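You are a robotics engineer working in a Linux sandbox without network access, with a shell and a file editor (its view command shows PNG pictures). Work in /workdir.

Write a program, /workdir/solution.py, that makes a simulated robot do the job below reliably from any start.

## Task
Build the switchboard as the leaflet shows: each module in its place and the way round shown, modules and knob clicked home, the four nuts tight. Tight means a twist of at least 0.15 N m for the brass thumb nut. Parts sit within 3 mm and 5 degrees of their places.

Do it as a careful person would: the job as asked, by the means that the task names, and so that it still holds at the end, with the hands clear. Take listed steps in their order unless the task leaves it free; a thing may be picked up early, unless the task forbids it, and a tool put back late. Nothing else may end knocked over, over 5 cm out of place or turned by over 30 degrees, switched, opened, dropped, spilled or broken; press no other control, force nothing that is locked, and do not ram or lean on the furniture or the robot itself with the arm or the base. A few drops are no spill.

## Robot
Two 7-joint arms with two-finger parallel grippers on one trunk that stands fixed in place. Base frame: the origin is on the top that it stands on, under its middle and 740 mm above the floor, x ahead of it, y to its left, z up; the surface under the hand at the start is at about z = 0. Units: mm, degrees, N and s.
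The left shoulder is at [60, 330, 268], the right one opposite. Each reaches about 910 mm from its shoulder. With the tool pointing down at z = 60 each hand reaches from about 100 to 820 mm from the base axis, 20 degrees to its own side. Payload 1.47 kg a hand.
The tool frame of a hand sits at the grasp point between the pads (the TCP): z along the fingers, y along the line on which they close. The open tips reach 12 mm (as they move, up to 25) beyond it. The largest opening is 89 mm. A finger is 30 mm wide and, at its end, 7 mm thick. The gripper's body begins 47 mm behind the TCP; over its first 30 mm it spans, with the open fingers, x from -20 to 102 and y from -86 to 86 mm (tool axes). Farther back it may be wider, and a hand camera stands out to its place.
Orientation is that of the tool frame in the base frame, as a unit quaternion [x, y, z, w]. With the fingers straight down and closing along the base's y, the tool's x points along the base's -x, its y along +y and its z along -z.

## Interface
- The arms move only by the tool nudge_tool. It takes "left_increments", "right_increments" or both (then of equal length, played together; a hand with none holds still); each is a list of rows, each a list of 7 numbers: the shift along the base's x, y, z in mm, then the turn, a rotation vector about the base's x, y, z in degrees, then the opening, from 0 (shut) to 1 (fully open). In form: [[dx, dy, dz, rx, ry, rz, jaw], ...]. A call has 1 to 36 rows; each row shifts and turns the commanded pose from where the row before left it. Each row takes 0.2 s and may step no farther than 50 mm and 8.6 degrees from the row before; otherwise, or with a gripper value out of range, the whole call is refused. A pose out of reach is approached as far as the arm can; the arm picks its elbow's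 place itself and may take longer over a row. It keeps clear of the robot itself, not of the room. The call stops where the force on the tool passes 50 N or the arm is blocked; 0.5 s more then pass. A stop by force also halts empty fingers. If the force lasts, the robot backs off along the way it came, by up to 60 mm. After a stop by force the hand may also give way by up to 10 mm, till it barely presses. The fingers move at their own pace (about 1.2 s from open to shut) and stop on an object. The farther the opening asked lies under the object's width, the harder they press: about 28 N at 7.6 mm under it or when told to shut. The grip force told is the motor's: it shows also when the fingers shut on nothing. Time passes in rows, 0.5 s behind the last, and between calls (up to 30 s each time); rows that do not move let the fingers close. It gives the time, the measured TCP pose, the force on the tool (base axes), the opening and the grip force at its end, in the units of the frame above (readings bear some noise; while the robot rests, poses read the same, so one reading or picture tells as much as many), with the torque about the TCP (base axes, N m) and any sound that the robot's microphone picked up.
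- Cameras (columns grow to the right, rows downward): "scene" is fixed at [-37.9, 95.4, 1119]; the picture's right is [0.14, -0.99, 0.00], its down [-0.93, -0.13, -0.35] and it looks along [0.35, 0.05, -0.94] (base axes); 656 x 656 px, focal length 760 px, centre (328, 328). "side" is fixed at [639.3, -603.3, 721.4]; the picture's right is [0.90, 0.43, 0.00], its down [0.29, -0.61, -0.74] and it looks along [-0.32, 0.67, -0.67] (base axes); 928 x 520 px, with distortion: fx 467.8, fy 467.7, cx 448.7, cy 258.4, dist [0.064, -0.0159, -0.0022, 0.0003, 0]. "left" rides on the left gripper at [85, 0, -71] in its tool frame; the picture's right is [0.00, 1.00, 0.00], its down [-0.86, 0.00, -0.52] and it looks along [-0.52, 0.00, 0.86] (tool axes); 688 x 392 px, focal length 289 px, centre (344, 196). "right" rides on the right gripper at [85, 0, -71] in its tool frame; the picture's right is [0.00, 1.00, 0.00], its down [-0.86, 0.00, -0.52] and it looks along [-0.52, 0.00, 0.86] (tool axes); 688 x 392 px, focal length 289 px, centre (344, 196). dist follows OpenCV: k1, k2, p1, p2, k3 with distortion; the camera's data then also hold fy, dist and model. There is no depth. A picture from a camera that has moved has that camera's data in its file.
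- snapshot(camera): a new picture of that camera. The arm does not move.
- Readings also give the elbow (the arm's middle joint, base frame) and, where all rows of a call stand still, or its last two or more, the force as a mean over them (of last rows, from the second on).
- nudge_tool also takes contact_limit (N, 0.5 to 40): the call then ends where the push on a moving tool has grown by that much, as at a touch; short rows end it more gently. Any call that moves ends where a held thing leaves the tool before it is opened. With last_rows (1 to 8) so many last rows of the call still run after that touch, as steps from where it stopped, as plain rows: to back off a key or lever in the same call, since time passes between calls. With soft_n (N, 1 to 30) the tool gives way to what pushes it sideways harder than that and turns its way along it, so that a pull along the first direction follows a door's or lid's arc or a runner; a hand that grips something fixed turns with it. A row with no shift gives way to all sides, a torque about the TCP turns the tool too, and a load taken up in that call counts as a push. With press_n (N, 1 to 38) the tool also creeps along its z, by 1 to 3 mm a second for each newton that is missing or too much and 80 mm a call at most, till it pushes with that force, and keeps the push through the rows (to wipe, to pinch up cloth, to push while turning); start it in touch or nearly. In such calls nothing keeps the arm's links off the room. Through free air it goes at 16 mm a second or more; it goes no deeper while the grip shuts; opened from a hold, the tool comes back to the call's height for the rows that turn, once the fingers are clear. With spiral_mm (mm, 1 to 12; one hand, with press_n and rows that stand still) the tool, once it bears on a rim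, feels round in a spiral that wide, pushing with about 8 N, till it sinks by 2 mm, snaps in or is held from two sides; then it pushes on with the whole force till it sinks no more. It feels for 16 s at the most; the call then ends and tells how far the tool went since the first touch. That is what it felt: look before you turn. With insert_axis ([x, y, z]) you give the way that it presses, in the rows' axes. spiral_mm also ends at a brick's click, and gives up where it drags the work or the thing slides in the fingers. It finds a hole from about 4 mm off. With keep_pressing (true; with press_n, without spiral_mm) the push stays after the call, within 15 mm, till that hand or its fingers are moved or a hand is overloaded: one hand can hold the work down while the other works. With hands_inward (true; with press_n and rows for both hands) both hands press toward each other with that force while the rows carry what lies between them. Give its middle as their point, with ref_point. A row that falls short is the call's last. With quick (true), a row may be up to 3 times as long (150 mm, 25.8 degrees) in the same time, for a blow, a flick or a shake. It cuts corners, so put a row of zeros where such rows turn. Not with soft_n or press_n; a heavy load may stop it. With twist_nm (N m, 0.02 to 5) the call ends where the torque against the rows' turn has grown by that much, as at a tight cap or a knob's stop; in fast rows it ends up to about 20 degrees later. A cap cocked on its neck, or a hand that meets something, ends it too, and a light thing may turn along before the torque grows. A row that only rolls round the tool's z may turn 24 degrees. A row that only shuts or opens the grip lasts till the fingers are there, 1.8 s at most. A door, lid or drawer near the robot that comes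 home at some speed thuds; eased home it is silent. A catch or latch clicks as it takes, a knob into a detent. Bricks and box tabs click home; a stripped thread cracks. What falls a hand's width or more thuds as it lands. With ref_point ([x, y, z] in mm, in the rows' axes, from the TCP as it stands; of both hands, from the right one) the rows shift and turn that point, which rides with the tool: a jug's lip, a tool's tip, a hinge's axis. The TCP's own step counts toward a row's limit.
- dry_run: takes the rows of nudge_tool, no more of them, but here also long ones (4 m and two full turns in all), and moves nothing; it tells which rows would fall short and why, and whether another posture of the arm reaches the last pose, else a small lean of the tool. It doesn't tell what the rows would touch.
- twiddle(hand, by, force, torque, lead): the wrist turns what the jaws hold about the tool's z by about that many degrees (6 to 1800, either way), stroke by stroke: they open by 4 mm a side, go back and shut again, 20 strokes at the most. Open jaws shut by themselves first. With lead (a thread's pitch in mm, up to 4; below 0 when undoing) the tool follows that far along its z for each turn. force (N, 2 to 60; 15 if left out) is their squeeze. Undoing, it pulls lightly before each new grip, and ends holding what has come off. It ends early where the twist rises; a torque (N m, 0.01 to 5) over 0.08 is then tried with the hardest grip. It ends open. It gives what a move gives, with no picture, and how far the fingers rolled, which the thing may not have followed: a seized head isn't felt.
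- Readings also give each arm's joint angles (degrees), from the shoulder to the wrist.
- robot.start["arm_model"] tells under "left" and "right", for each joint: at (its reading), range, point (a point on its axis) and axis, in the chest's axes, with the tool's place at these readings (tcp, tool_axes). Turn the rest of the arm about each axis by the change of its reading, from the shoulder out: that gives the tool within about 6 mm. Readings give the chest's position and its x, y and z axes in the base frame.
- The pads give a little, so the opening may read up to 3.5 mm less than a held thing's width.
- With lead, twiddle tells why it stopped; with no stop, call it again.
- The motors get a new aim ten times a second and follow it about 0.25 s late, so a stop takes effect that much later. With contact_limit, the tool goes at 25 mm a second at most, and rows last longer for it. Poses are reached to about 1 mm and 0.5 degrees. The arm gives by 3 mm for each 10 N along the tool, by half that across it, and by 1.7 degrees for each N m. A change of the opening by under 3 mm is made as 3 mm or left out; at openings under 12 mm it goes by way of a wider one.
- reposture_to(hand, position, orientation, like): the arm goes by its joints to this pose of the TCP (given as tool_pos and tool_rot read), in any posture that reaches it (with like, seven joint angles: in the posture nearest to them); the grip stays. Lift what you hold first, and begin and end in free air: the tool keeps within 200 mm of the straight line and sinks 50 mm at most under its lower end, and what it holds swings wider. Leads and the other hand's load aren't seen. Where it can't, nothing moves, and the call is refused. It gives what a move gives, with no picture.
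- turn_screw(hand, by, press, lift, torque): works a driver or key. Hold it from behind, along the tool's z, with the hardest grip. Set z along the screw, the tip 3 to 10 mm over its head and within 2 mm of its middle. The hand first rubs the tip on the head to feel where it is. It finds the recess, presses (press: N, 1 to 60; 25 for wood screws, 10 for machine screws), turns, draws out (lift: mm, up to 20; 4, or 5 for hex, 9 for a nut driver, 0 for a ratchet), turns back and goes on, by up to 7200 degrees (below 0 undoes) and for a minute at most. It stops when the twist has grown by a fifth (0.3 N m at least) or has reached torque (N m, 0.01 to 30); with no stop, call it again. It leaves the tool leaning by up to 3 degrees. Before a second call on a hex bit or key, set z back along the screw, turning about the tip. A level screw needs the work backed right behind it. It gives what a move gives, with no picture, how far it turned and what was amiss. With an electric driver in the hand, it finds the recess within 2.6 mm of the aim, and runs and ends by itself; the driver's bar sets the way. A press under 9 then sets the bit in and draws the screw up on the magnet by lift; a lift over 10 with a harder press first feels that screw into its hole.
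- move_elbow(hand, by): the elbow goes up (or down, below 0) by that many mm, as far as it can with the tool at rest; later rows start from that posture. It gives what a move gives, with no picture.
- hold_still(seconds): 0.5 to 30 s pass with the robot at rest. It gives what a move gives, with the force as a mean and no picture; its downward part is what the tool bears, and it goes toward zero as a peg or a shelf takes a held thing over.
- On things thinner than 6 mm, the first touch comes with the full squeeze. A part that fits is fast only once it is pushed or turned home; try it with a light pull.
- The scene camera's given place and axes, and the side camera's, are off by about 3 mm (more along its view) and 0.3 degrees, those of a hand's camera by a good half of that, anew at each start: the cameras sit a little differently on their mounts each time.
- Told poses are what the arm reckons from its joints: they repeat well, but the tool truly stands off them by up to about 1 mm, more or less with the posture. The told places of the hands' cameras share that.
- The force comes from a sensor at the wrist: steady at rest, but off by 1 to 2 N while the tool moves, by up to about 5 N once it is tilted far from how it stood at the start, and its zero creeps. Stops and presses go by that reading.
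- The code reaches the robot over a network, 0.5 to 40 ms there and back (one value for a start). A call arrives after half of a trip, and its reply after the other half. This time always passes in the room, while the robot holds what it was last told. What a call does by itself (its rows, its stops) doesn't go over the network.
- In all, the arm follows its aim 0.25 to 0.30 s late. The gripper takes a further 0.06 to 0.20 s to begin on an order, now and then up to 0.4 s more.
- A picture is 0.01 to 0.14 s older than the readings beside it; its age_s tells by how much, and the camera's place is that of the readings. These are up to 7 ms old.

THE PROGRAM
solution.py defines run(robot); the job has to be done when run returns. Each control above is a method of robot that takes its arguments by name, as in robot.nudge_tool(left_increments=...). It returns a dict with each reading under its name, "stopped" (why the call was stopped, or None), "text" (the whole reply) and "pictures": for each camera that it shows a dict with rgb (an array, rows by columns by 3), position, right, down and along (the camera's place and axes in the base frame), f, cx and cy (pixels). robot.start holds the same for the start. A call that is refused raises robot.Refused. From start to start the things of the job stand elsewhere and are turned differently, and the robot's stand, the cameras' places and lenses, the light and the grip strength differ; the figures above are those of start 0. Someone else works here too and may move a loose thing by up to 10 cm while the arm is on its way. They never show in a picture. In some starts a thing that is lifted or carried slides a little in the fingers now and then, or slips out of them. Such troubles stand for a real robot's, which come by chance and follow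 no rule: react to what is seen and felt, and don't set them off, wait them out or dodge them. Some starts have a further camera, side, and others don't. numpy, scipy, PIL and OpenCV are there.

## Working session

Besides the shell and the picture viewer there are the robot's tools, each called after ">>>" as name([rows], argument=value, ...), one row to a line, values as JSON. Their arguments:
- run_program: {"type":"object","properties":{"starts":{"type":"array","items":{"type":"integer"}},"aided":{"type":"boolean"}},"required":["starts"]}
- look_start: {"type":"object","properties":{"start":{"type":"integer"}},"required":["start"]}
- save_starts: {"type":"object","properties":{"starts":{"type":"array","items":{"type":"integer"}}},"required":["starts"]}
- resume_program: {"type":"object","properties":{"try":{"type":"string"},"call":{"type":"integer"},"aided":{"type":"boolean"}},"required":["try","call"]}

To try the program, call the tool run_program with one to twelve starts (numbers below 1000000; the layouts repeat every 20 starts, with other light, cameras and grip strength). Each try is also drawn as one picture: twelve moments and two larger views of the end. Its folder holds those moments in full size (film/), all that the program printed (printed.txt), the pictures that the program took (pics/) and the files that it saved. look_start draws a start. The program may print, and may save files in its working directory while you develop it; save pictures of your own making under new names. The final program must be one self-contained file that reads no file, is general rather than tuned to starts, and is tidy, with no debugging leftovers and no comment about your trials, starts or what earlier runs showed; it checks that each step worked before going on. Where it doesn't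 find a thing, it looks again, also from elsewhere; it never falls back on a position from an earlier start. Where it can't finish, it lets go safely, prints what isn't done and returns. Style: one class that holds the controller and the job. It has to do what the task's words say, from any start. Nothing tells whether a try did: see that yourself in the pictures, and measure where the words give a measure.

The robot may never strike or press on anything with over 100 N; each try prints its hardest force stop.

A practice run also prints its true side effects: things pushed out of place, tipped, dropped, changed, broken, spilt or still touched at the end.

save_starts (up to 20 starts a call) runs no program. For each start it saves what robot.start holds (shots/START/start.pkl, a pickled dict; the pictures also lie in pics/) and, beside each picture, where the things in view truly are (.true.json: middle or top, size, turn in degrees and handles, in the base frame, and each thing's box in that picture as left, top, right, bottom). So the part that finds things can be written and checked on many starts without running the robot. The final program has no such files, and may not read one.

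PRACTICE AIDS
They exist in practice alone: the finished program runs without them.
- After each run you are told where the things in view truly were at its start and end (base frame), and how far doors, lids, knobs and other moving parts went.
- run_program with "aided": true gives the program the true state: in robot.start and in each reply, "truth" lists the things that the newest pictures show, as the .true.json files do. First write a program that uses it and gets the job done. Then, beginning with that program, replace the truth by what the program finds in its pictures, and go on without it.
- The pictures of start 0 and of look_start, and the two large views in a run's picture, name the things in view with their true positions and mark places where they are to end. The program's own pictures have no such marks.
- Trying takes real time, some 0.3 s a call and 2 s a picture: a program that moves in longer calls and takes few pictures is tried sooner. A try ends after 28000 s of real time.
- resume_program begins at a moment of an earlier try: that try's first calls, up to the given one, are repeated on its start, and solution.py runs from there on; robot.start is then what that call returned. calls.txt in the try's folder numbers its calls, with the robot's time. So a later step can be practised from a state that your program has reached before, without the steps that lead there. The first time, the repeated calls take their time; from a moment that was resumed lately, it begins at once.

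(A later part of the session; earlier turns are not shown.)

```bash
cd /workdir; cat src/c_body.py src/e1_moves.py
```

```text
# ---------------------------------------------------------------- the robot's body and obstacles

def tip_reach(opening):
    """How far the fingertips stand beyond the TCP."""
    return float(np.interp(opening, (0, 12, 26, 34, 45, 55, 70, 89), (24.4, 24.9, 24.8, 24.3, 23.4, 22, 18.5, 12)))


def block(frame, size, rounding=0.0, pieces=()):
    """A box about the frame's origin, its upright edges rounded with this radius; it may hold convex pieces."""
    half = np.array(size, float) / 2
    return Record(frame=frame, back=inverse(frame), half=half, rounding=rounding, radius=norm(half), pieces=pieces)


def column(place, radius, bottom, top):
    return block(pose((*place[:2], (bottom + top) / 2)), (2 * radius, 2 * radius, top - bottom), radius)


def bounding_block(kind, frame):
    shape = shape_of(kind)
    size = np.ptp(shape.corners, axis=0)
    pieces = [] if kind in STOCK else [planes @ inverse(frame) for planes in shape.solids]
    return block(frame @ pose(shape.corners.min(0) + size / 2), size, size[0] / 2 if kind in ROUND else 0, pieces)


def footprint(board):
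    return block(board, (*PLATE, 200))


def rim(frame, height):
    """Points all round the outline of the box or of a plate, at a height above the table."""
    outline = oblong(*PLATE)
    points = np.vstack(np.linspace(outline, np.roll(outline, 1, 0), 12, endpoint=False))
    return ring(apply(frame, ring(points, 0))[:, :2], height)


def stand_blocks(plates):
    """For each of these poses of a plate, the two strips under it and the low tie at their one end or the other."""
    return [block(shifted(plate, UP * -STRIP_TOP) @ pose(np.multiply(place, side)), size) for plate in plates for side in (-1, 1)
            for place, size in (((80, 0, 0), (18, 166, 2 * STRIP_TOP)), ((0, 72, 0), (160, 20, 6)))]


def corners(solid):
    return apply(solid.frame, np.array(list(product((-1, 1), repeat=3))) * solid.half)


def surface_points(solid, spacing):
    axes = [np.linspace(-1, 1, int(np.ceil(2 * half / spacing)) + 1) for half in solid.half]
    cells = np.array(list(product(*axes)))
    return apply(solid.frame, cells[np.abs(cells).max(1) == 1] * solid.half)


def distance(solid, points):
    """How far each point is from a block; inside it, less than zero."""
    def beyond(first, second):
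        larger = np.maximum(first, second)
        return np.where(np.minimum(first, second) > 0, np.sqrt(first * first + second * second), larger)

    x, y, z = np.abs(solid.back[:3, :3] @ points.T + solid.back[:3, 3:]) - solid.half[:, None]
    gaps = beyond(beyond(x + solid.rounding, y + solid.rounding) - solid.rounding, z)
    if solid.pieces and (near := gaps < 18).any():
        finer = np.min([(planes[:, :3] @ points[near].T + planes[:, 3:]).max(0) for planes in solid.pieces], axis=0)
        gaps[near] = np.maximum(gaps[near], finer.clip(None, 18))
    return gaps


def clearance(points, solids, enough=20.0):
    """The least distance from the points to any of the solids, counted up to enough."""
    columns = points.T.copy()
    middles = np.array([solid.frame[:3, 3] for solid in solids]).reshape(-1, 3)
    apart = norm(middles - middles.clip(columns.min(1), columns.max(1)))
    return min([enough] + [distance(solid, points).min() for solid, gap in zip(solids, apart) if gap < solid.radius + enough])


@lru_cache(None)
def finger_blocks(opening):
    """Tips, pads and links of both fingers, in the tool frame."""
    tip = tip_reach(opening)
    knuckle = np.array([np.interp(opening, (0, 45, 55, 89), values) for values in ((52, 70, 74, 85), (-36, -48, -52, -64))])
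    root = np.array([opening / 2 + 13, tip - 44])
    along = knuckle - root
    blocks = []
    for side in (pose(), pose(yaw=180)):
        link = pose((0, *(root + knuckle) / 2), roll=heading(along)) @ pose((0, 0, -9))
        blocks += [block(side @ pose((0, opening / 2 + 3.5, tip - 5)), (30, 7, 10)),
                   block(side @ pose((0, opening / 2 + 6.5, tip - 30)), (30, 13, 42)),
                   block(side @ link, (26, norm(along), 18))]
    return blocks


@lru_cache(None)
def hand_points(opening):
    """Points all over the fingers, and over the gripper's body with its camera, in the tool frame."""
    fingers = finger_blocks(opening)
    body = [block(pose((3, 0, -66)), (46, 102, 42)), block(pose((0, 0, -120)), (70, 100, 66)),
            block(pose((0, 0, -215)), (92, 92, 124)), block(pose((-43, 0, -96)), (26, 40, 36)),
            block(pose((88, 0, -80), pitch=-CAMERA_LEAN), (28, 34, 28)),
            block(pose((54, 0, -103), pitch=-CAMERA_LEAN), (56, 14, 10))]
    return (np.vstack([surface_points(b, 6) for b in fingers if b.half[0] == 15]),
            np.vstack([surface_points(b, 14) for b in body + [b for b in fingers if b.half[0] != 15]]))


def arm_model(start, hand):
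    model = start["arm_model"][hand]
    chest = pose(start["chest position"])
    chest[:3, :3] = np.transpose(start["chest axes"])
    tool = pose(model["tcp"])
    tool[:3, :3] = Rotation.from_matrix(np.transpose(model["tool_axes"])).as_matrix()
    points, axes = apply(chest, model["point"]), unit(np.array(model["axis"]) @ chest[:3, :3].T)
    return Record(zero=np.array(model["at"]), limits=np.array(model["range"]), tool=chest @ tool,
                  points=points, axes=axes, sense=np.sign(axes[0, 2]), foot=points[0] * (1, 1, 0))


def forward(arm, joints):
    """The tool's pose at these joint angles, with a point on each joint's axis and the axes."""
    turns = Rotation.from_rotvec(arm.axes * np.radians(joints - arm.zero)[:, None]).as_matrix()
    frame, points, axes = np.eye(4), np.empty((7, 3)), np.empty((7, 3))
    for i in range(7):
        points[i], axes[i] = apply(frame, arm.points[i]), frame[:3, :3] @ arm.axes[i]
        frame[:3, :3] = frame[:3, :3] @ turns[i]
        frame[:3, 3] = points[i] - frame[:3, :3] @ arm.points[i]
    return frame @ arm.tool, points, axes


def posture(arm, tool):
    """Joint angles that give this pose with the elbow straight up, or None if it is out of reach."""
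    wrist = apply(tool, (0, 0, -247)) - arm.points[0]
    if norm(wrist) > 725:
        return None
    bearing = heading(wrist + [60, 0, 0])
    twist = wrap(tool_numbers(tool)[3] - bearing - 180)
    joints = np.array([arm.sense * bearing, 0, 0, 110, 0, 70, -arm.sense * twist])
    for _ in range(30):
        now, points, axes = forward(arm, joints)
        error = np.r_[difference(now, tool) * np.repeat([1 / 300, np.pi / 180], 3), -np.radians(joints[2])]
        if np.abs(error).max() < 1e-3:
            joints[6] = wrap(joints[6])
            return joints
        rates = np.vstack([np.cross(axes, now[:3, 3] - points).T / 300, axes.T, np.eye(7)[2]])
        step = np.degrees(np.linalg.solve(rates.T @ rates + 1e-4 * np.eye(7), rates.T @ error))
        joints += step * min(1, 25 / np.abs(step).max())
    return None


def strain(arm, joints):
    """How awkward a posture is: 0 if easy, about 1 near a joint's end or a straight wrist, infinite out of reach."""
    if joints is None or joints[3] < 18 or (joints < arm.limits[:, 0] + 2).any() or (joints > arm.limits[:, 1] - 2).any():
        return np.inf
    excess = ((45 - joints[3]) / 30, (joints[3] - 160) / 20, (abs(joints[6]) - 150) / 40,
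              (abs(joints[4]) - 50) / 70, (25 - joints[5]) / 15, (-joints[1] - 50) / 50)
    return float(np.sum(np.clip(excess, 0, None)))


def joint_span(start, end):
    """How long a move between two postures is, in degrees; the wrist counts for less."""
    return norm(np.subtract(end, start) * [1, 1, 1, 1, 0.5, 0.5, 0.3])


def links(arm, joints):
    """The corners of a line that runs through the arm's links, from the shoulder to the flange."""
    _, points, axes = forward(arm, joints)
    bend = points[4] + 0.67 * axes[4] * ((points[3] - points[4]) @ axes[4])
    return np.array([points[1], points[3], bend, points[4], points[6]])


def link_blocks(line):
    blocks = []
    for start, end in zip(line, line[1:]):
        along = end - start
        frame = pose((start + end) / 2, heading(along), np.degrees(np.arccos(unit(along)[2])))
        blocks.append(block(frame, np.add((0, 0, norm(along)), 2 * LINK_RADIUS), LINK_RADIUS))
    return blocks


# ---------------------------------------------------------------- grasps

def bar_holds(kind):
    """Where the fingertips can take a plate or the board, each with the width there."""
    if kind == "grid":
        return [(pose((0, y, -3)), width) for y, width in ((0, 34.8), (-70.8, 28.3), (70.8, 28.3))]
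    if kind == "cover":
        return [(pose((x, y, 0.5)), width) for x in (-29, 29) for y, width in ((0, 27.6), (-72.6, 24.9), (72.6, 24.9))]
    if kind == 0:
        return [(pose(yaw=side) @ pose((x, y, 28), yaw), width) for side in (0, 180) for x, y, yaw, width
                in ((-55, 77.2, 0, 15.7), (0, 77.2, 0, 15.7), (55, 77.2, 0, 15.7), (111.1, 0, 90, 27.8))]
    if kind == 1:
        return [(shifted(tips, UP * BOX_TOP), width) for tips, width in bar_holds("grid")]
    return [(pose((*SLOTS[0][1:], COVER_TOP + 1.5)), 44.6)]


@lru_cache(None)
def grasps_of(kind):
    """The ways to hold a thing, as tool poses in its frame. Only those upright over its middle serve for fitting it."""
    if kind not in STOCK:
        return [Record(tool=tips @ tool_pose(UP * tip_reach(width), flip), width=width, opening=round(width) + 16,
                       cost=0, fits=not tips[1, 3], side=0) for tips, width in bar_holds(kind) for flip in (0, 180)]
    # Each hold is the fingers' lean from the part's z, and the x and z of the middle of their tips.
    holds = {"knob": ((0, 0, 5), (60, -4, 11.5), (90, -6, 8), (120, -7, 1.5), (180, 0, 11)),
             "nut": ((0, 0, 11), (60, -5.5, 12.5), (60, -1.9, 12.5), (90, -7, 16), (120, -7, 7.5), (180, 0, 20))}.get(
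        kind, ((0, 0, 21), (60, -2.9, 19), (83, -4.5, 22.5), (41, 0, 17), (23, 4.2, 16.3), (106, -3.8, 26.2),
               (120, -4, 13.5), (180, 0, 25), (83, 3, 22.5)))
    grasps, height = [], shape_of(kind).corners[:, 2].max()

    def add(tips, flip, width, cost, fits=False):
        for aside in (0, -8, 8):
            grasps.append(Record(tool=tips @ tool_pose(UP * tip_reach(width), flip) @ pose((aside, 0, 0)), width=width,
                                 opening=round(width) + 13, cost=cost + abs(aside) / 8, fits=fits and not aside, side=side))

    for side in range(0, 360, 30 if kind in ROUND else 90):
        across = kind not in ROUND and side % 180 > 0
        width = {"knob": 25.6, "nut": 21.6}.get(kind, 22 if across and kind in NARROW else 44.6)
        for rank, (lean, x, z) in enumerate(holds):
            for flip in (0, 180) if lean % 180 else (0,):
                add(pose(yaw=side) @ pose((x, 0, z), pitch=lean), flip, width, 0.06 * rank + 0.2 * across, not (lean or across))
        for flip in (-90, 90):
            add(pose(yaw=side) @ pose((-2, 0, height / 2), pitch=90), flip, height, 1.5)
    return grasps


def is_workable(tool):
    """Whether the hand leans no farther than it can work."""
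    return abs(tool[2, 1]) < 0.55 and tool[2, 2] < -0.45 and tool[2, 0] > -0.68


def off_the_table(tool, width):
    """The pose raised as far as the fingertips need to stay off the table."""
    return shifted(tool, UP * max(0, 1.5 - apply(tool, hand_points(round(width))[0])[:, 2].min()))


# ---------------------------------------------------------------- the controller

class Switchboard:
    """Drives both arms, one at a time, and builds the switchboard.

    A step that goes wrong raises RuntimeError; the hand is then freed and the step is begun anew.
    """

    def __init__(self, robot):
        self.robot, self.readings = robot, robot.start
        self.arms = {hand: arm_model(robot.start, hand) for hand in HANDS}
        self.table = np.array([[np.inf] * 2, [-np.inf] * 2])
        for hand, arm in self.arms.items():
            self.hand, self.arm, picture = hand, arm, robot.start["pictures"][hand]
            arm.aim, arm.opening, arm.idle = self.tool(), FULL_OPENING, self.joints()
            arm.mount, arm.hue = np.eye(4), mat_colour(make_view(picture, np.eye(4)))
            self.measure_table(self.view(picture, []))
        self.board, self.leaflet, self.loose, self.stands = None, None, [], []
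        self.held, self.fallen, self.lost_at = None, None, np.array([400.0, 0, 0])
        self.tare, self.snapped, self.level_board = np.zeros(3), False, None
        self.to_do, self.jolted, self.faults = list(STEPS), False, []
        self.setbacks, self.doubts, self.failures = 0, 0, []

    # ------------------------------------------------------------ readings and plain moves

    def reading(self, name):
        return self.readings[f"{self.hand}_{name}"]

    def tool(self):
        frame = pose(self.reading("tool_pos"))
        frame[:3, :3] = Rotation.from_quat(self.reading("tool_rot")).as_matrix()
        return frame

    def joints(self):
        return np.array(self.reading("joint angles"))

    def force(self):
        return np.array(self.reading("contact_force")) - self.tare

    def command(self, control, **arguments):
        """Calls one of the robot's controls, and returns why it stopped early, if it did."""
        self.readings = getattr(self.robot, control)(**arguments)
        self.snapped |= "snap" in str(self.readings.get("heard"))
        self.jolted |= "thud" in str(self.readings.get("heard"))
        stopped = self.readings["stopped"] or ""
        if stopped:
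            self.arm.aim = self.tool()
        if self.held and ("left the tool" in stopped or self.reading("width") < self.held.grasp.width / 2):
            kind, self.held, self.lost_at = self.held.kind, None, self.tool()[:3, 3]
            raise RuntimeError(f"the {kind} slipped out of the fingers")
        return stopped

    def rows(self, step, count, **options):
        row = [*(np.asarray(step) / count).tolist(), self.arm.opening / FULL_OPENING]
        return self.command("nudge_tool", **{f"{self.hand}_increments": [row] * count}, **options)

    def nudge(self, goal, stride=25, **options):
        """Moves the tool straight to a pose close by."""
        step, self.arm.aim = difference(self.arm.aim, goal), goal
        count = int(np.clip(np.ceil(max(norm(step[:3]) / stride, norm(step[3:]) / 7)), 1, 36))
        return self.rows(step, count, **options)

    def rise(self, by):
        return self.nudge(shifted(self.arm.aim, UP * by))

    def set_fingers(self, opening):
        self.arm.opening = opening
        self.rows(np.zeros(6), 1)

    def let_go(self, opening):
        """Takes the load off the hand and opens it."""
        self.nudge(self.tool())
        self.held = None
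        self.set_fingers(opening)

    # ------------------------------------------------------------ keeping clear

    def robot_blocks(self, hand):
        """The camera mast, and the other arm where it stands idle."""
        other = self.arms[HANDS[hand == HANDS[0]]]
        line, tool = links(other, other.idle), forward(other, other.idle)[0]
        return [block(pose((8, 0, 68)), (132, 112, 136), 45), column((-10, 10), 45, 0, 1100), column(other.foot, 75, 0, 190),
                column(other.foot, 125, 190, 400), *link_blocks(line), block(tool @ pose((25, 0, -75)), (160, 172, 190), 50)]

    def obstacles(self, hand, without=()):
        """The robot, the walls behind the table and at its left end, and everything on it."""
        far, left = self.table[1]
        solids = self.robot_blocks(hand) + [block(pose((far + 100, 0, 400)), (200, 3000, 1600)),
                                            block(pose((300, left + 100, 400)), (3000, 200, 1600))]
        if not self.board:
            return solids + [block(pose((400, 0, 0)), (800, 3000, 200))]
        solids.append(block(self.leaflet.frame @ pose(pitch=30) @ pose((60, 0, 155)), (124, 432, 316)))
        return solids + stand_blocks(self.stands) + [bounding_block(thing.kind, thing.frame) for thing in [self.board, *self.loose]
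                                                     if not any(thing is other for other in without)]

    def room(self, hand, joints, opening, obstacles, load=None):
        """By how much the fingers, the hand, the arm and a load are clearer than they have to be."""
        arm = self.arms[hand]
        tool, line = forward(arm, joints)[0], links(arm, joints)
        fingers, body = (apply(tool, points) for points in hand_points(round(opening)))
        along = np.vstack([np.linspace(start, end, 6) for start, end in zip(line, line[1:])])[3:]
        own = [column(arm.foot, 85, 0, 190), column(arm.foot, 110, 190, 340)]
        spare = [clearance(fingers, obstacles) - 2.5, clearance(body, obstacles + own) - 7, body[:, 2].min() - 10,
                 clearance(along, obstacles, LINK_RADIUS + 30) - LINK_RADIUS]
        if load is not None:
            spare.append(clearance(apply(tool, load), [*obstacles, column(arm.foot, 63, 0, 340)]) - 4)
        return min(spare)

    def effort(self, hand, tool, opening, obstacles):
        """How awkward or cramped it is to come down to this pose; infinite where it can't be done."""
        arm, cost = self.arms[hand], 0
        for height, wanted in ((0, 0), (HOVER, 10)):
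            joints = posture(arm, shifted(tool, UP * height))
            if strain(arm, joints) == np.inf or (room := self.room(hand, joints, opening, obstacles)) < wanted:
                return np.inf
            cost = max(cost, strain(arm, joints) + max(0, 10 - room) / 20)
        return cost + 0.7 * sum(hand == other and norm(difference(tool, known)) < 25 for other, known in self.failures)

    def stopovers(self, ends):
        """Postures to pass through between two: above either, or in the open with the wrist turned as in either."""
        tools = [shifted(tool, UP * (height - tool[2, 3])) for tool in (forward(self.arm, joints)[0] for joints in ends)
                 for height in (150, 220, 330) if height > tool[2, 3]]
        stops = [posture(self.arm, tool) for tool in tools]
        for out, bearing, height in product((260, 400, 530), range(-60, 61, 30), (170, 300)):
            middle = posture(self.arm, tool_pose(apply(pose(self.arm.foot, bearing), (out, 0, height)), 180 + bearing))
            stops += [np.r_[middle[:6], joints[6]] for joints in ends]
        return [joints for joints in stops if strain(self.arm, joints) < np.inf]

    def route(self, last, refused):
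        """The shortest clear chain of postures that leads to the last; a leg is checked only when its turn comes."""
        obstacles, opening = self.obstacles(self.hand), self.held.grasp.width if self.held else self.arm.opening
        load = surface_points(bounding_block(self.held.kind, self.held.grip), 15) if self.held else None

        def room(joints):
            return self.room(self.hand, joints, opening, obstacles, load) if forward(self.arm, joints)[0][2, 3] > 60 else -np.inf

        def is_clear(i, j):
            least = min(10, *(room(stops[end]) - 2 for end in (i, j)))
            between = np.linspace(stops[i], stops[j], int(joint_span(stops[i], stops[j]) / 2.5) + 2)
            return (not any(np.allclose((stops[i], stops[j]), leg, atol=2) for leg in refused)
                    and all(room(joints) >= least for joints in np.random.default_rng(0).permutation(between)))

        stops = [self.joints(), last]
        if is_clear(0, 1):
            return [last]
        stops += [joints for joints in self.stopovers(stops) if room(joints) > 12]
        lengths = joint_span(np.array(stops)[:, None], stops) + 25 * (1 - np.eye(len(stops)))
        queue, chains = [(0, 0, 0, 0)], {}
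        while queue and 1 not in chains:
            _, gone, i, j = heappop(queue)
            if j not in chains and (not chains or is_clear(i, j)):
                chains[j] = [*chains.get(i, ()), stops[j]]
                for k, length in enumerate(gone + lengths[j]):
                    heappush(queue, (length + 1.5 * lengths[k, 1], length, j, k))
        return chains.get(1, [])[1:]

    def swing(self, joints):
        """Goes by the joints to a posture; in halves where the robot won't make the whole move at once."""
        goal = forward(self.arm, joints)[0]
        try:
            stopped = self.command("reposture_to", hand=self.hand, position=goal[:3, 3].tolist(), like=joints.tolist(),
                                   orientation=Rotation.from_matrix(goal[:3, :3]).as_quat().tolist())
        except self.robot.Refused:
            if np.abs(joints - self.joints()).max() < 45:
                raise
            self.swing((self.joints() + joints) / 2)
            return self.swing(joints)
        if stopped:
            raise RuntimeError(f"the {self.hand} arm was stopped on its way")
        self.arm.aim = goal

    def travel(self, goal):
        """Takes the hand through free air to a pose, by the first way that is clear."""
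        if norm(difference(self.arm.aim, goal)) < 20:
            self.nudge(goal)
            return
        last, refused = posture(self.arm, goal), []
        while strain(self.arm, last) < np.inf and len(refused) < 5 and (route := self.route(last, refused)):
            try:
                for joints in route:
                    self.swing(joints)
                return
            except self.robot.Refused:
                refused.append((self.joints(), joints))
        raise RuntimeError(f"the {self.hand} hand found no clear way")

    def park(self):
        """Takes the hand up and out to its own side."""
        base, (right, left) = self.arm.foot, self.table[:, 1]
        aside = np.clip(base[1] + 200 * np.sign(base[1]), right, left - 160) - base[1]
        out = np.array([np.sqrt(250 ** 2 - aside ** 2), aside])
        self.travel(tool_pose((*(base[:2] + out), 450), 180 + heading(out)))
        self.arm.idle = self.joints()

    def use(self, hand):
        if hand != self.hand:
            self.park()
            self.hand, self.arm = hand, self.arms[hand]
```

```bash
cd /workdir; cat src/e2_looks.py
```

```text
    # ------------------------------------------------------------ looking

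    def view(self, picture, solids):
        """A picture of the hand at work made ready for use, without its fingers and these solids."""
        view = make_view(picture, self.arm.mount)
        fingers = [apply(self.tool(), corners(finger)) for finger in finger_blocks(round(self.reading("width")))]
        for points in fingers + [corners(solid) for solid in solids]:
            view.usable[silhouette(view, points, 3)] = 0
        weigh_colours(view, self.arm.hue)
        view.hand = self.hand
        return view

    def snapshot(self):
        picture = self.robot.snapshot(camera=self.hand)["pictures"][self.hand]
        return self.view(picture, [*self.robot_blocks(self.hand), column(self.arm.foot, 66, 0, 330)])

    def snapshot_from(self, tool):
        self.travel(tool)
        return self.snapshot()

    def measure_table(self, view):
        places = on_level(view, np.argwhere(view.mat)[::7, ::-1], 0)[:, :2]
        low, high = np.percentile(places, (0.05, 99.95), axis=0)
        self.table = np.array([np.minimum(self.table[0], low), np.maximum(self.table[1], high)])

    def close_off(self, view):
        """Leaves out of the search what lies beyond the table or behind the leaflet."""
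        outline = oblong(self.table[1, 0], np.ptp(self.table[:, 1]), self.table[1, 0] / 2, self.table[:, 1].mean())
        view.open &= silhouette(view, ring(outline, 0), 0)
        view.open[covered(view, "leaflet", self.leaflet.frame, 12)] = 0

    def lookouts(self, height):
        """Poses from which the cameras see all of the table, each with its hand."""
        right, left = self.table[:, 1]
        for hand, outer, inner in (("left", left - 220, 60), ("right", right + 220, -60)):
            inner += (left + right) / 2
            for x, y, lean in ((490, outer, 0), (430, outer, 19), (430, inner, 19), (490, inner, 0)):
                yield hand, camera_at((x, y, height), 180, lean)

    def survey(self, heights):
        """Finds everything on the table from the next of these heights, and how the cameras sit on their mounts."""
        views = []
        for hand, tool in self.lookouts(next(heights)):
            self.use(hand)
            self.arm.mount = np.eye(4)
            with suppress(RuntimeError):
                views.append(self.snapshot_from(tool))
        across = np.arange(self.table[0, 1] + 80, self.table[1, 1] - 80, 30)
        self.leaflet = find_large(views, "leaflet", list(product(range(450, 680, 25), across, [0])), [0])
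        for view in views:
            self.close_off(view)
        found = [find_large(views, kind, list(product(range(100, 600, 30), across, [height])))
                 for kind, height in ((0, 0), ("grid", STRIP_TOP), ("cover", STRIP_TOP))]
        if any(thing.quality < 0.18 or thing.match < 0.4 for thing in found):
            raise RuntimeError("the box and the plates weren't all seen")
        self.board, *self.loose = found
        self.stands = [plate.frame for plate in self.loose]
        for hand in reversed(HANDS):
            self.calibrate(hand)
        for view in views:
            view.camera = view.camera @ self.arms[view.hand].mount
            self.find_parts(view)
        return True

    def calibrate(self, hand):
        """Looks at a plate from three turns of the wrist alone, and fits the camera's mount to that."""
        self.use(hand)
        base, obstacles, options = self.arm.foot, self.obstacles(hand), []
        for plate, out in product(self.loose, (0, 50, 100)):
            place = plate.frame[:3, 3] + out * unit((plate.frame[:3, 3] - base) * [1, 1, 0]) + UP * 156
            tools = [tool_pose(place, heading(place - base) + 180 + turn) for turn in (-110, 0, 110)]
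            cost = sum(self.effort(hand, tool, FULL_OPENING, obstacles) for tool in tools) + out / 300 + norm(place - base) / 300
            options.append((cost, plate, tools))
        for _, plate, tools in sorted(options, key=lambda option: option[0])[:3]:
            with suppress(RuntimeError):
                views = [self.snapshot_from(tool) for tool in tools]
                frame, mount, quality = fit_mount(views, shape_of(plate.kind), self.refound(views, plate).frame)
                if quality > 0.45:
                    plate.frame, self.arm.mount = frame, mount
                    return

    def large_things(self):
        return [thing for thing in [self.board, *self.loose] if thing.kind not in STOCK]

    def forget(self, thing):
        self.loose, self.lost_at = [other for other in self.loose if other is not thing], centre(thing)

    def refound(self, views, thing):
        """A known thing fitted anew; a large one that isn't where it was is sought round about, level or tilted."""
        if thing is self.fallen:
            return judged(views, thing.kind, thing.frame, 3, 4)
        found = identified(views, thing)
        if thing.kind in ROUND or thing.kind in STOCK and found.quality < 0.55:
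            other = recognise(views, centre(thing), STOCK if found.quality < 0.55 else [thing.kind])
            # From straight above, a nut in shadow looks upright either way up.
            unclear = other.kind == thing.kind == "nut" and unit(views[0].camera[:3, 3] - centre(thing))[2] > 0.975
            return other if other.score > (2.5 if unclear else 1.3) * found.score else found
        for freedom in (FLAT, ANYHOW) if thing.kind not in STOCK else ():
            if not is_sound(found):
                moved_to = find_large(views, thing.kind, upright(thing.frame)[:3, 3] + UP * STRIP_TOP * (thing.kind in PLATES)
                                      + lattice(120, 30), freedom=freedom)
                found = moved_to if moved_to.shown > 0.5 and moved_to.quality > 0.35 else found
        return found

    def follow_up(self, view, thing, least_shown=0.6):
        """Fits a small part anew if the view shows it well; forgets it if it is gone."""
        now = appraised([view], thing.kind, thing.frame, thing.quality)
        if now.shown > least_shown and now.seen_from < 450 and (now.match < 0.4 or now.seen_from < max(230, 0.8 * thing.seen_from)):
            now = self.refound([view], thing)
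            if is_sound(now):
                vars(thing).update(vars(now))
            elif now.match < 0.4:
                return self.forget(thing)
        view.open[covered(view, thing.kind, thing.frame, 5)] = 0

    def find_parts(self, view, wanted=None):
        """Brings the list of small parts up to date with what a view shows; the wanted one may be partly hidden."""
        parts = sorted((thing for thing in self.loose if thing.kind in STOCK),
                       key=lambda thing: norm(centre(thing) - view.camera[:3, 3]))
        if any(thing is self.fallen for thing in parts):
            self.follow_up(view, self.fallen)
        for points in [corners(solid).clip((-np.inf, -np.inf, 0)) for solid in stand_blocks(self.stands)] + [
                apply(thing.frame, shape_of(thing.kind).corners) for thing in self.large_things()]:
            view.open[silhouette(view, points, 5)] = 0
        for thing in parts:
            if thing is not self.fallen:
                self.follow_up(view, thing, 0.3 if thing is wanted else 0.6)
        tried = []
        while places := [place for place in blobs(view, 450) if all(norm(place - other) > 20 for other in tried)]:
            tried.append(places[0])
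            thing = recognise([view], places[0])
            if is_sound(thing) and thing.shown > 0.7:
                self.loose = [other for other in self.loose if norm(centre(other) - centre(thing)) > 20] + [thing]
                view.open[covered(view, thing.kind, thing.frame, 5)] = 0

    def check_grip(self, view):
        """Measures how the held thing sits in the fingers, and takes it out of the view.

        Most likely it is as deep in them as it was taken; else it has slid down. A fan may be a quarter turn off.
        """
        held, tool, fits = self.held, self.tool(), []
        starts = [(x, z, (2.5, 2, 3) if z else (2, 0.4, 0.6)) for x in (-5, 0, 5) for z in (0, 4, 9)] + [(0, 4, (14, 14, 21))]
        for (x, z, slack), turn in product(starts, (0, 90) if held.kind == "fan" else (0,)):
            grip, quality = fit_in_hand(view, shape_of(held.kind), tool, shifted(held.grip @ pose(yaw=turn), (x, 0, z)), slack)
            worth = quality + appraised([view], held.kind, tool @ grip, quality).match / 2
            across, _, along = grip[:3, 3] - held.grip[:3, 3]
            fits.append((worth + 0.15 * (not z) - turn / 1200 + 0.02 * min(0, along) - 0.025 * abs(across), worth, grip))
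        _, worth, grip = max(fits, key=lambda fit: fit[0])
        if worth < 0.45:
            raise RuntimeError(f"the {held.kind} doesn't sit in the fingers as it should")
        held.grip = grip

    def look(self, wanted=None, measure=True):
        """Takes a picture and brings all that it shows up to date; what it bore out gets a new seen_from."""
        view = self.snapshot()
        if self.held:
            if measure:
                self.check_grip(view)
            hidden = covered(view, self.held.kind, self.tool() @ self.held.grip, 3)
            view.usable[hidden] = view.open[hidden] = 0
        self.close_off(view)
        for thing in self.large_things():
            now = appraised([view], thing.kind, thing.frame, thing.quality)
            if now.pixels > 12000 and (now.seen_from < min(330, 0.85 * thing.seen_from) or now.shown > 0.5 and now.match < 0.3):
                found = self.refound([view], thing)
                if is_sound(found):
                    found.frame = nearest_like(thing.kind, found.frame, thing.frame)
                vars(thing).update(vars(found) if is_sound(found) else {"match": now.match})
        self.find_parts(Record(**{**vars(view), "open": view.open.copy()}), wanted)
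        return view

    def confirms(self, thing, measure=True):
        """Looks, and says whether that showed the thing."""
        thing.seen_from = np.inf
        self.look(thing, measure)
        return thing.seen_from < np.inf

    def follow_board(self):
        """Makes sure, with a part lowered to it, that the board hasn't been moved away meanwhile."""
        before = Record(**vars(self.board))
        if not self.confirms(self.board, False) and self.board.match > 0.12:
            self.board.seen_from = before.seen_from
        if self.board.seen_from == np.inf or norm(difference(before.frame, self.board.frame)) > 12:
            raise RuntimeError("the board has been moved")

    def look_round(self, place, height):
        """Two views down on a place from different sides, by the hand that gets them more easily."""
        options = []
        for hand in HANDS:
            obstacles = self.obstacles(hand)
            tools = {yaw: camera_at(apply(pose((*place[:2], height), yaw), (60, 0, 0)), yaw) for yaw in range(self.setbacks % 3 * 15, 360, 45)}
            costs = {yaw: self.effort(hand, tool, self.arms[hand].opening, obstacles) for yaw, tool in tools.items()}
            options += [(costs[a] + costs[b] + 0.3 * (hand != self.hand) - abs(wrap(a - b)) / 900, hand, tools[a], tools[b])
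                        for a, b in product(tools, tools) if abs(wrap(a - b)) >= 90]
        _, hand, *tools = min(options, key=lambda option: option[0])
        self.use(hand)
        for tool in tools:
            self.travel(tool)
            yield self.look()

    def parts(self, kind):
        return [thing for thing in self.loose if thing.kind == kind]

    def is_missing(self, kind):
        return len(self.parts(kind)) < sum(other == kind for other, *_ in self.to_do)

    def inspect(self, kind, place):
        """Looks round a place for a missing part; if it isn't flat on the table, then lying anyhow, far and near."""
        for height, reach in ((280, 150), (220, 20)):
            views = []
            for view in self.look_round(place, height):
                if not self.is_missing(kind):
                    return
                views.append(view)
            for view, thing in product(views, self.loose):
                if thing.kind in STOCK:
                    view.open[covered(view, thing.kind, thing.frame, 1)] = 0
            places = place * (1, 1, 0) + lattice(reach, 10 if kind in STOCK else 20)
            for thing in self.large_things():
                beneath = distance(bounding_block(thing.kind, thing.frame), places + UP * 17) < 0
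                places[beneath, 2] = 50 if thing is self.board else 19
            found = find_askew(views, kind, places, self.large_things())
            if not found:
                return
            place = centre(found)
        self.fallen = found
        self.loose.append(found)

    def dropped_in(self, kind, seat):
        """The pose on the board of a part that was lost over its place and sits in it, if one does."""
        goal = self.board.frame @ seat
        if not self.is_missing(kind) or norm((self.lost_at - goal[:3, 3])[:2]) > 45:
            return None
        views, engaged = list(self.look_round(goal[:3, 3], 220)), INSERTION[kind][1]
        goals = [self.board.frame @ seat @ pose(yaw=turn) for turn in ((0, 180) if kind == "grid" else (0,))]
        found = best_of(judged(views, kind, shifted(goal, UP * engaged * share), 1.5, 2, ANYHOW)
                        for goal, share in product(goals, (0.1, 0.4, 0.7)))
        for goal in goals if is_sound(found) and found.match > 0.4 else ():
            offset = difference(goal, nearest_like(kind, found.frame, goal))
            if norm(offset[:2]) < 3 and -3 < offset[2] < engaged and norm(offset[3:5]) < 10 and abs(offset[5]) < 16:
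                return inverse(self.board.frame) @ goal
        return None

    def find_board(self):
        """Looks round the board's last place, and farther and farther from it, until it is seen."""
        for offset in sorted(lattice(100, 100), key=norm):
            with suppress(RuntimeError, self.robot.Refused):
                if any(self.board.seen_from < np.inf for _ in self.look_round(self.board.frame[:3, 3] + offset, 290)):
                    return
        raise RuntimeError("the board wasn't found")

    def seek(self, kind):
        """The loose parts of a kind. While one is missing the table is searched, outward from where it was lost."""
        right, left = self.table[:, 1]
        stations = [self.lost_at, *map(np.array, product((200, 400, 600), np.linspace(right + 150, left - 150, 5), [0]))]
        for place in sorted(stations, key=lambda place: norm(place - stations[0])):
            if self.is_missing(kind):
                for thing in self.loose:
                    thing.seen_from = np.inf
                with suppress(RuntimeError, self.robot.Refused):
                    self.inspect(kind, place)
        if not self.parts(kind):
            raise RuntimeError(f"no {kind} was found")
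        return self.parts(kind)
```

```bash
cd /workdir; sed -n 1,260p src/e3_job.py
```

```text
    # ------------------------------------------------------------ planning

    def resting_places(self, part, reserved):
        """For each way that a part can rest, the poses in which it can be set down, each with its extra cost."""
        obstacles = self.obstacles(self.hand, [part]) + [footprint(frame) for frame in reserved]
        if part.kind in PLATES:
            frames = [nearest_like("cover", stand, part.frame) @ pose(shift * (0.6, 1, 0)) for stand in self.stands
                      for shift in lattice(50, 25) if norm(stand[:3, 3] - part.frame[:3, 3]) < 100]
            return [(pose(), [(frame, 0) for frame in frames if clearance(rim(frame, 30), obstacles) > 10])]
        spots = np.array(list(product(range(180, 660, 20), np.arange(*self.table[:, 1], 20)[4:-3], [0])))
        spots = np.vstack([centre(part) * (1, 1, 0), spots])
        room = np.min([distance(solid, spots + UP * 12) for solid in obstacles], axis=0)
        detour = norm(spots - centre(part)) + norm(spots - centre(self.board))
        costs, chosen = (detour - detour.min()) / 1200 + (80 - room).clip(0) / 150, []
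        for i in np.argsort(costs):
            if room[i] > ELBOW_ROOM and len(chosen) < 24 and all(norm(spots[i] - spots[j]) > 55 for j in chosen):
                chosen.append(i)
        return [(rest, [option for frames in placed(rest, spots[chosen], range(0, 360, 30)) for option in zip(frames, costs[chosen])])
                for rest in rests_of(part.kind) if chosen]

    def grasp_effort(self, step, kind, obstacles):
        """How hard it is to have the hand at a step's place, with the part held as the step has it."""
        tool = step.frame @ step.grasp.tool
        raised = off_the_table(tool, step.grasp.width)
        slack = 5 if kind in PLATES else 12 if step.stage == "put" and (kind in ROUND or step.frame[2, 2] < 0.9) else 0.5
        if raised[2, 3] - tool[2, 3] > slack:
            return np.inf
        effort = self.effort(step.hand, raised, step.grasp.opening, obstacles) + abs(tool[2, 1])
        if kind == "nut" and step.stage == "fit" and effort < np.inf:
            effort += 150 / (self.free_roll(step.hand, tool, obstacles) + 1e-9) - 1
        return effort

    def steps_after(self, step, kind, goals, places):
        """The steps that can follow one, each with its extra cost and the least number of moves still left."""
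        if step.stage == "put":
            for hand, grasp in product(HANDS, grasps_of(kind)):
                if is_workable(step.frame @ grasp.tool):
                    left = 1 if grasp.fits else 2 + int(grasp.tool[2, 2] > -0.45) + int(grasp.tool[2, 2] > 0.9)
                    yield Record(stage="pick", hand=hand, grasp=grasp, frame=step.frame), grasp.cost + 0.1 * (hand != step.hand), left
            return
        for goal in goals if step.grasp.fits else ():
            yield Record(stage="fit", hand=step.hand, grasp=step.grasp, frame=goal), 1, 0
        rolled = pose(yaw=-step.grasp.side * (kind in ROUND))
        for rest, options in places:
            extra, left = 1 + 0.2 * (not is_usual(kind, rest)), 1 + int(rest[2, 2] < 0.9) + int(rest[2, 2] < -0.5)
            for frame, detour in options if is_workable(rest @ rolled @ step.grasp.tool) else ():
                yield Record(stage="put", hand=step.hand, grasp=step.grasp, frame=frame @ rolled), extra + detour, left

    def plan(self, part, seat, reserved=()):
        """The first of the easiest moves that take a part to its seat, or None.

        The search goes best first over picks and puts, and works out a step's effort only when its turn comes.
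        With reserved, the poses that the board is to go through, the first move puts the part out of their way.
        """
        turns = (0, 180) if part.kind == "grid" else like_turns(part.kind)
        goals = [[self.board.frame, *reserved][-1] @ seat @ pose(yaw=turn) for turn in turns]
        obstacles = {(hand, last): self.obstacles(hand, [part, self.board] if last else [part])
                     for hand, last in product(HANDS, (False, True))}
        places, order, reached, known = self.resting_places(part, reserved), count(), set(), {}

        def effort(step):
            key = step.stage, step.hand, step.grasp.opening, ((step.frame @ step.grasp.tool).round(2) + 0).tobytes()
            if key not in known:
                known[key] = self.grasp_effort(step, part.kind, obstacles[step.hand, step.stage == "fit"])
            return known[key]

        easiest = min(effort(Record(stage="fit", hand=hand, grasp=grasp, frame=goal))
                      for hand, grasp, goal in product(HANDS, grasps_of(part.kind), goals) if grasp.fits)
        queue = [(0, -1, Record(stage="put", hand=self.hand, frame=part.frame, cost=0, weighed=True, first=None))]
        while queue and easiest < np.inf and len(known) < 8000:
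            rank, _, step = heappop(queue)
            state = (step.hand, id(step.grasp), not step.first) if step.stage == "pick" else (step.stage, step.frame.tobytes(), not reached)
            if state in reached:
                continue
            if not step.weighed:
                step.cost, step.weighed = step.cost + effort(step), True
                if step.cost < np.inf:
                    heappush(queue, (rank + effort(step) - 0.2, next(order), step))
                continue
            if step.stage == "fit":
                return Record(part=part, whole_cost=step.cost, **vars(step.first or step))
            for new, extra, left in self.steps_after(step, part.kind, goals if step.first or not reserved else [], places):
                new.cost, new.weighed = step.cost + extra, False
                new.first = step.first or (step if reached and step.stage == "put" else None)
                heappush(queue, (new.cost + (1.3 * left + easiest if left else 0) + 0.2, next(order), new))
            reached.add(state)
        return None

    def free_roll(self, hand, tool, obstacles):
        """How far the hand can roll clockwise from this pose, up to one stroke."""
        arm, joints = self.arms[hand], posture(self.arms[hand], tool)
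        for angle in range(15, 151, 15):
            rolled = joints + np.eye(7)[6] * arm.sense * angle
            if strain(arm, rolled) == np.inf or self.room(hand, rolled, 35, obstacles) < 0:
                return angle - 15
        return 150

    def next_move(self, kind, seat):
        """The move to make with a part of this kind, if any: a fallen one comes first, then the easiest to fit."""
        parts, moves, goal = self.seek(kind), [], (self.board.frame @ seat)[:3, 3]
        parts.sort(key=lambda part: (part is not self.fallen, part.frame[2, 2] < 0.9, norm(centre(part) - goal)))
        for part in parts:
            if move := self.plan(part, seat):
                if part is self.fallen or move.whole_cost < (1.8 if part.frame[2, 2] > 0.9 else 2.8):
                    return move
                moves.append(move)
        return min(moves, key=lambda move: move.whole_cost, default=None)

    def pinches(self, part):
        """Ways to get a part between the fingers from all sides, whether or not its faces suit them; easiest first."""
        points, options = apply(part.frame, shape_of(part.kind).corners) - centre(part), []
        for hand in HANDS:
            obstacles = self.obstacles(hand, [part])
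            for yaw, lean, aside in product(range(0, 360, 15), (0, -15, -30, 30), (0, -12, 12)):
                tips = tool_pose(centre(part) - UP * 4, yaw, lean)
                across = points @ tips[:3, 1]
                opening = round(np.ptp(across)) + 8
                tool = off_the_table(tips @ pose((aside, across.min() + np.ptp(across) / 2, -tip_reach(opening))), opening)
                cost = self.effort(hand, tool, opening, obstacles) + abs(aside) / 20 + abs(lean) / 40 + opening / 100
                options.append(Record(hand=hand, tool=tool, opening=opening, cost=cost))
        return sorted((pinch for pinch in options if pinch.cost < np.inf), key=lambda pinch: pinch.cost)

    def way_out(self, part):
        """A pinch, and the level shift with it that takes a hemmed-in part farthest into the open."""
        points, feet = apply(part.frame, shape_of(part.kind).corners), np.array([arm.foot for arm in self.arms.values()])
        for pinch in self.pinches(part)[:12] if part.kind in STOCK else ():
            obstacles = self.obstacles(pinch.hand, [part])
            for shift in sorted(lattice(105, 35), key=lambda shift: norm(shift) / 20 - min(
                    clearance(points + shift, obstacles, 50), norm(centre(part) + shift - feet).min() - 200)):
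                if norm(shift) and self.effort(pinch.hand, shifted(pinch.tool, shift), pinch.opening, obstacles) < np.inf:
                    return pinch, shift
        raise RuntimeError(f"there is no way to take the {part.kind} to its place")

    # ------------------------------------------------------------ getting the board into reach

    def spare_reach(self, board):
        """By how much the places still to be filled are farther from the arms' feet and the mast than is needed."""
        places = apply(board, [(x, y, 0) for _, x, y, _ in self.to_do])
        return (norm(places[:, None] - [*(arm.foot for arm in self.arms.values()), (0, 0, 0)]) - (225, 225, 175)).min()

    def in_the_way(self, course):
        """The small parts that the board would crowd in going through these poses."""
        parts = [thing for thing in self.loose if thing.kind in STOCK]
        before, *after = (distance(footprint(frame), np.reshape([centre(part) for part in parts], (-1, 3)))
                          for frame in (self.board.frame, *course))
        return [part for part, crowded in zip(parts, np.min(after, 0) < np.minimum(before, ELBOW_ROOM) - 3) if crowded]

    def board_course(self):
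        """The poses through which to slide the board into reach, with the least way and the least to clear.

        A board that has been put down on top of something goes back to where it last stood level.
        """
        if self.board.frame[2, 2] < np.cos(np.radians(2)):
            back = difference(upright(self.board.frame), self.level_board)
            return [*stepped(self.board.frame[None], np.outer((1 / 3, 2 / 3, 1), back), np.zeros(3))[0], self.level_board]
        self.board.frame = self.level_board = upright(self.board.frame)
        if self.spare_reach(self.board.frame) > -10:
            return None
        fixed = self.obstacles(self.hand, [self.board, *(thing for thing in self.loose if thing.kind in STOCK)])
        steps = np.array([[*shift, 0, 0, turn] for shift in lattice(160, 8) for turn in range(-45, 46, 9)])
        costs = np.maximum(norm(steps[:, :3]) / 50, np.abs(steps[:, 5]) / 30) + norm(steps) / 200
        courses = np.stack([stepped(self.board.frame[None], steps * share, np.zeros(3))[0] for share in (1 / 3, 2 / 3, 1)], 1)
        best, least = None, np.inf
        for cost, course in ((costs[i], courses[i]) for i in np.argsort(costs)):
            if cost < least and self.spare_reach(course[-1]) > 0:
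                cost += sum(1 if part.frame[2, 2] > 0.9 else 0.3 for part in self.in_the_way(course))
                if cost < least and min(clearance(rim(frame, 15), fixed) for frame in course) > 8:
                    best, least = list(course), cost
        return best

    def slide_board(self, course):
        """Sets one part out of the board's way or, if there is none, slides the board along its course."""
        for part in self.in_the_way(course):
            if move := self.plan(part, next(pose(place) for kind, *place in STEPS if kind == part.kind), course):
                self.pick(move)
                return self.set_down(move.frame)
        if self.in_the_way(course):
            raise RuntimeError("there is no way to make room for the board")
        options = []
        for hand, grasp in product(HANDS, grasps_of(self.board.kind)):
            tools, obstacles = [frame @ grasp.tool for frame in (self.board.frame, *course)], self.obstacles(hand, [self.board])
            cost = max(self.effort(hand, tool, grasp.opening, obstacles) for tool in tools) + grasp.cost + 0.1 * (hand != self.hand)
            if cost < np.inf and np.ptp([posture(self.arms[hand], tool)[6] for tool in tools]) < 120:
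                options.append(Record(part=self.board, hand=hand, grasp=grasp, cost=cost))
        if not options:
            raise RuntimeError("there is no way to slide the board")
        self.slide(min(options, key=lambda option: option.cost), course)

    # ------------------------------------------------------------ taking, carrying and setting down

    def take_hold(self, move):
        """Looks at a thing from above and grips it, if it still lies as the move has it; returns its pose in the hand."""
        part, grasp, kind, planned = move.part, move.grasp, move.part.kind, move.part.frame
        name = "board" if part is self.board else kind
        self.use(move.hand)
        self.failures.append((self.hand, planned @ grasp.tool))
        if self.arm.opening != grasp.opening:
            self.set_fingers(grasp.opening)
        self.travel(shifted(planned @ grasp.tool, UP * HOVER))
        if not self.confirms(part):
            self.forget(part)
            raise RuntimeError(f"the {name} wasn't seen where it lay")
        frame = nearest_like(kind, part.frame, planned)
        if part.kind != kind or norm(difference(planned, frame)) > 10:
            self.failures.pop()
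            raise RuntimeError(f"the {name} lies otherwise than it seemed")
        tool = off_the_table(frame @ grasp.tool, grasp.width)
        joints = posture(self.arm, tool)
        if joints is None or self.room(self.hand, joints, grasp.opening, self.obstacles(self.hand, [part])) < -1.5:
            raise RuntimeError(f"there is no room to take the {name}")
        self.nudge(shifted(tool, UP * 40))
        if self.nudge(tool, stride=5, contact_limit=6):
            raise RuntimeError(f"the fingers met something at the {name}")
        self.set_fingers(0)
        if abs(self.reading("width") - grasp.width) > 2.5:
            self.set_fingers(grasp.opening)
            raise RuntimeError(f"the fingers didn't close on the {name}")
        self.failures.pop()
        return inverse(tool) @ frame

    def lift(self, part, grasp, grip):
        self.held = Record(kind=part.kind, grasp=grasp, grip=grip, origin=self.arm.aim @ grip)
        self.forget(part)
        self.rise(HOVER)

    def pick(self, move):
        self.lift(move.part, move.grasp, self.take_hold(move))

    def slide(self, move, course):
        """Grips the board or a plate, and draws it through these poses without lifting it."""
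        grip = self.take_hold(move)
        for frame in course:
            if self.nudge(frame @ inverse(grip), stride=6, contact_limit=14):
                break
        move.part.frame = shifted(upright(self.tool() @ grip), UP * course[-1][2, 3])
        self.let_go(move.grasp.opening)
        self.rise(HOVER)
        self.confirms(move.part)

    def lift_out(self, part):
        """Pinches a part that no proper grasp can take, and puts it where there is more room."""
        pinch, shift = self.way_out(part)
        self.use(pinch.hand)
        self.failures.append((self.hand, pinch.tool))
        self.set_fingers(pinch.opening)
        self.travel(shifted(pinch.tool, UP * HOVER))
        place = centre(part)
        if not self.confirms(part) or norm(centre(part) - place) > 4 or self.nudge(pinch.tool, stride=5, contact_limit=6):
            self.forget(part)
            raise RuntimeError(f"the {part.kind} couldn't be pinched")
        self.set_fingers(0)
        self.lift(part, Record(width=self.reading("width"), opening=pinch.opening), inverse(pinch.tool) @ part.frame)
        self.travel(shifted(self.arm.aim, shift))
        self.release_at(shifted(pinch.tool, shift), shifted(part.frame, shift))

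    def carry_over(self, place, on_board):
        """Brings the held thing above a place on the table or the board; returns the tool's pose down there."""
        def goal():
            return (self.board.frame @ place if on_board else place) @ inverse(self.held.grip)
```

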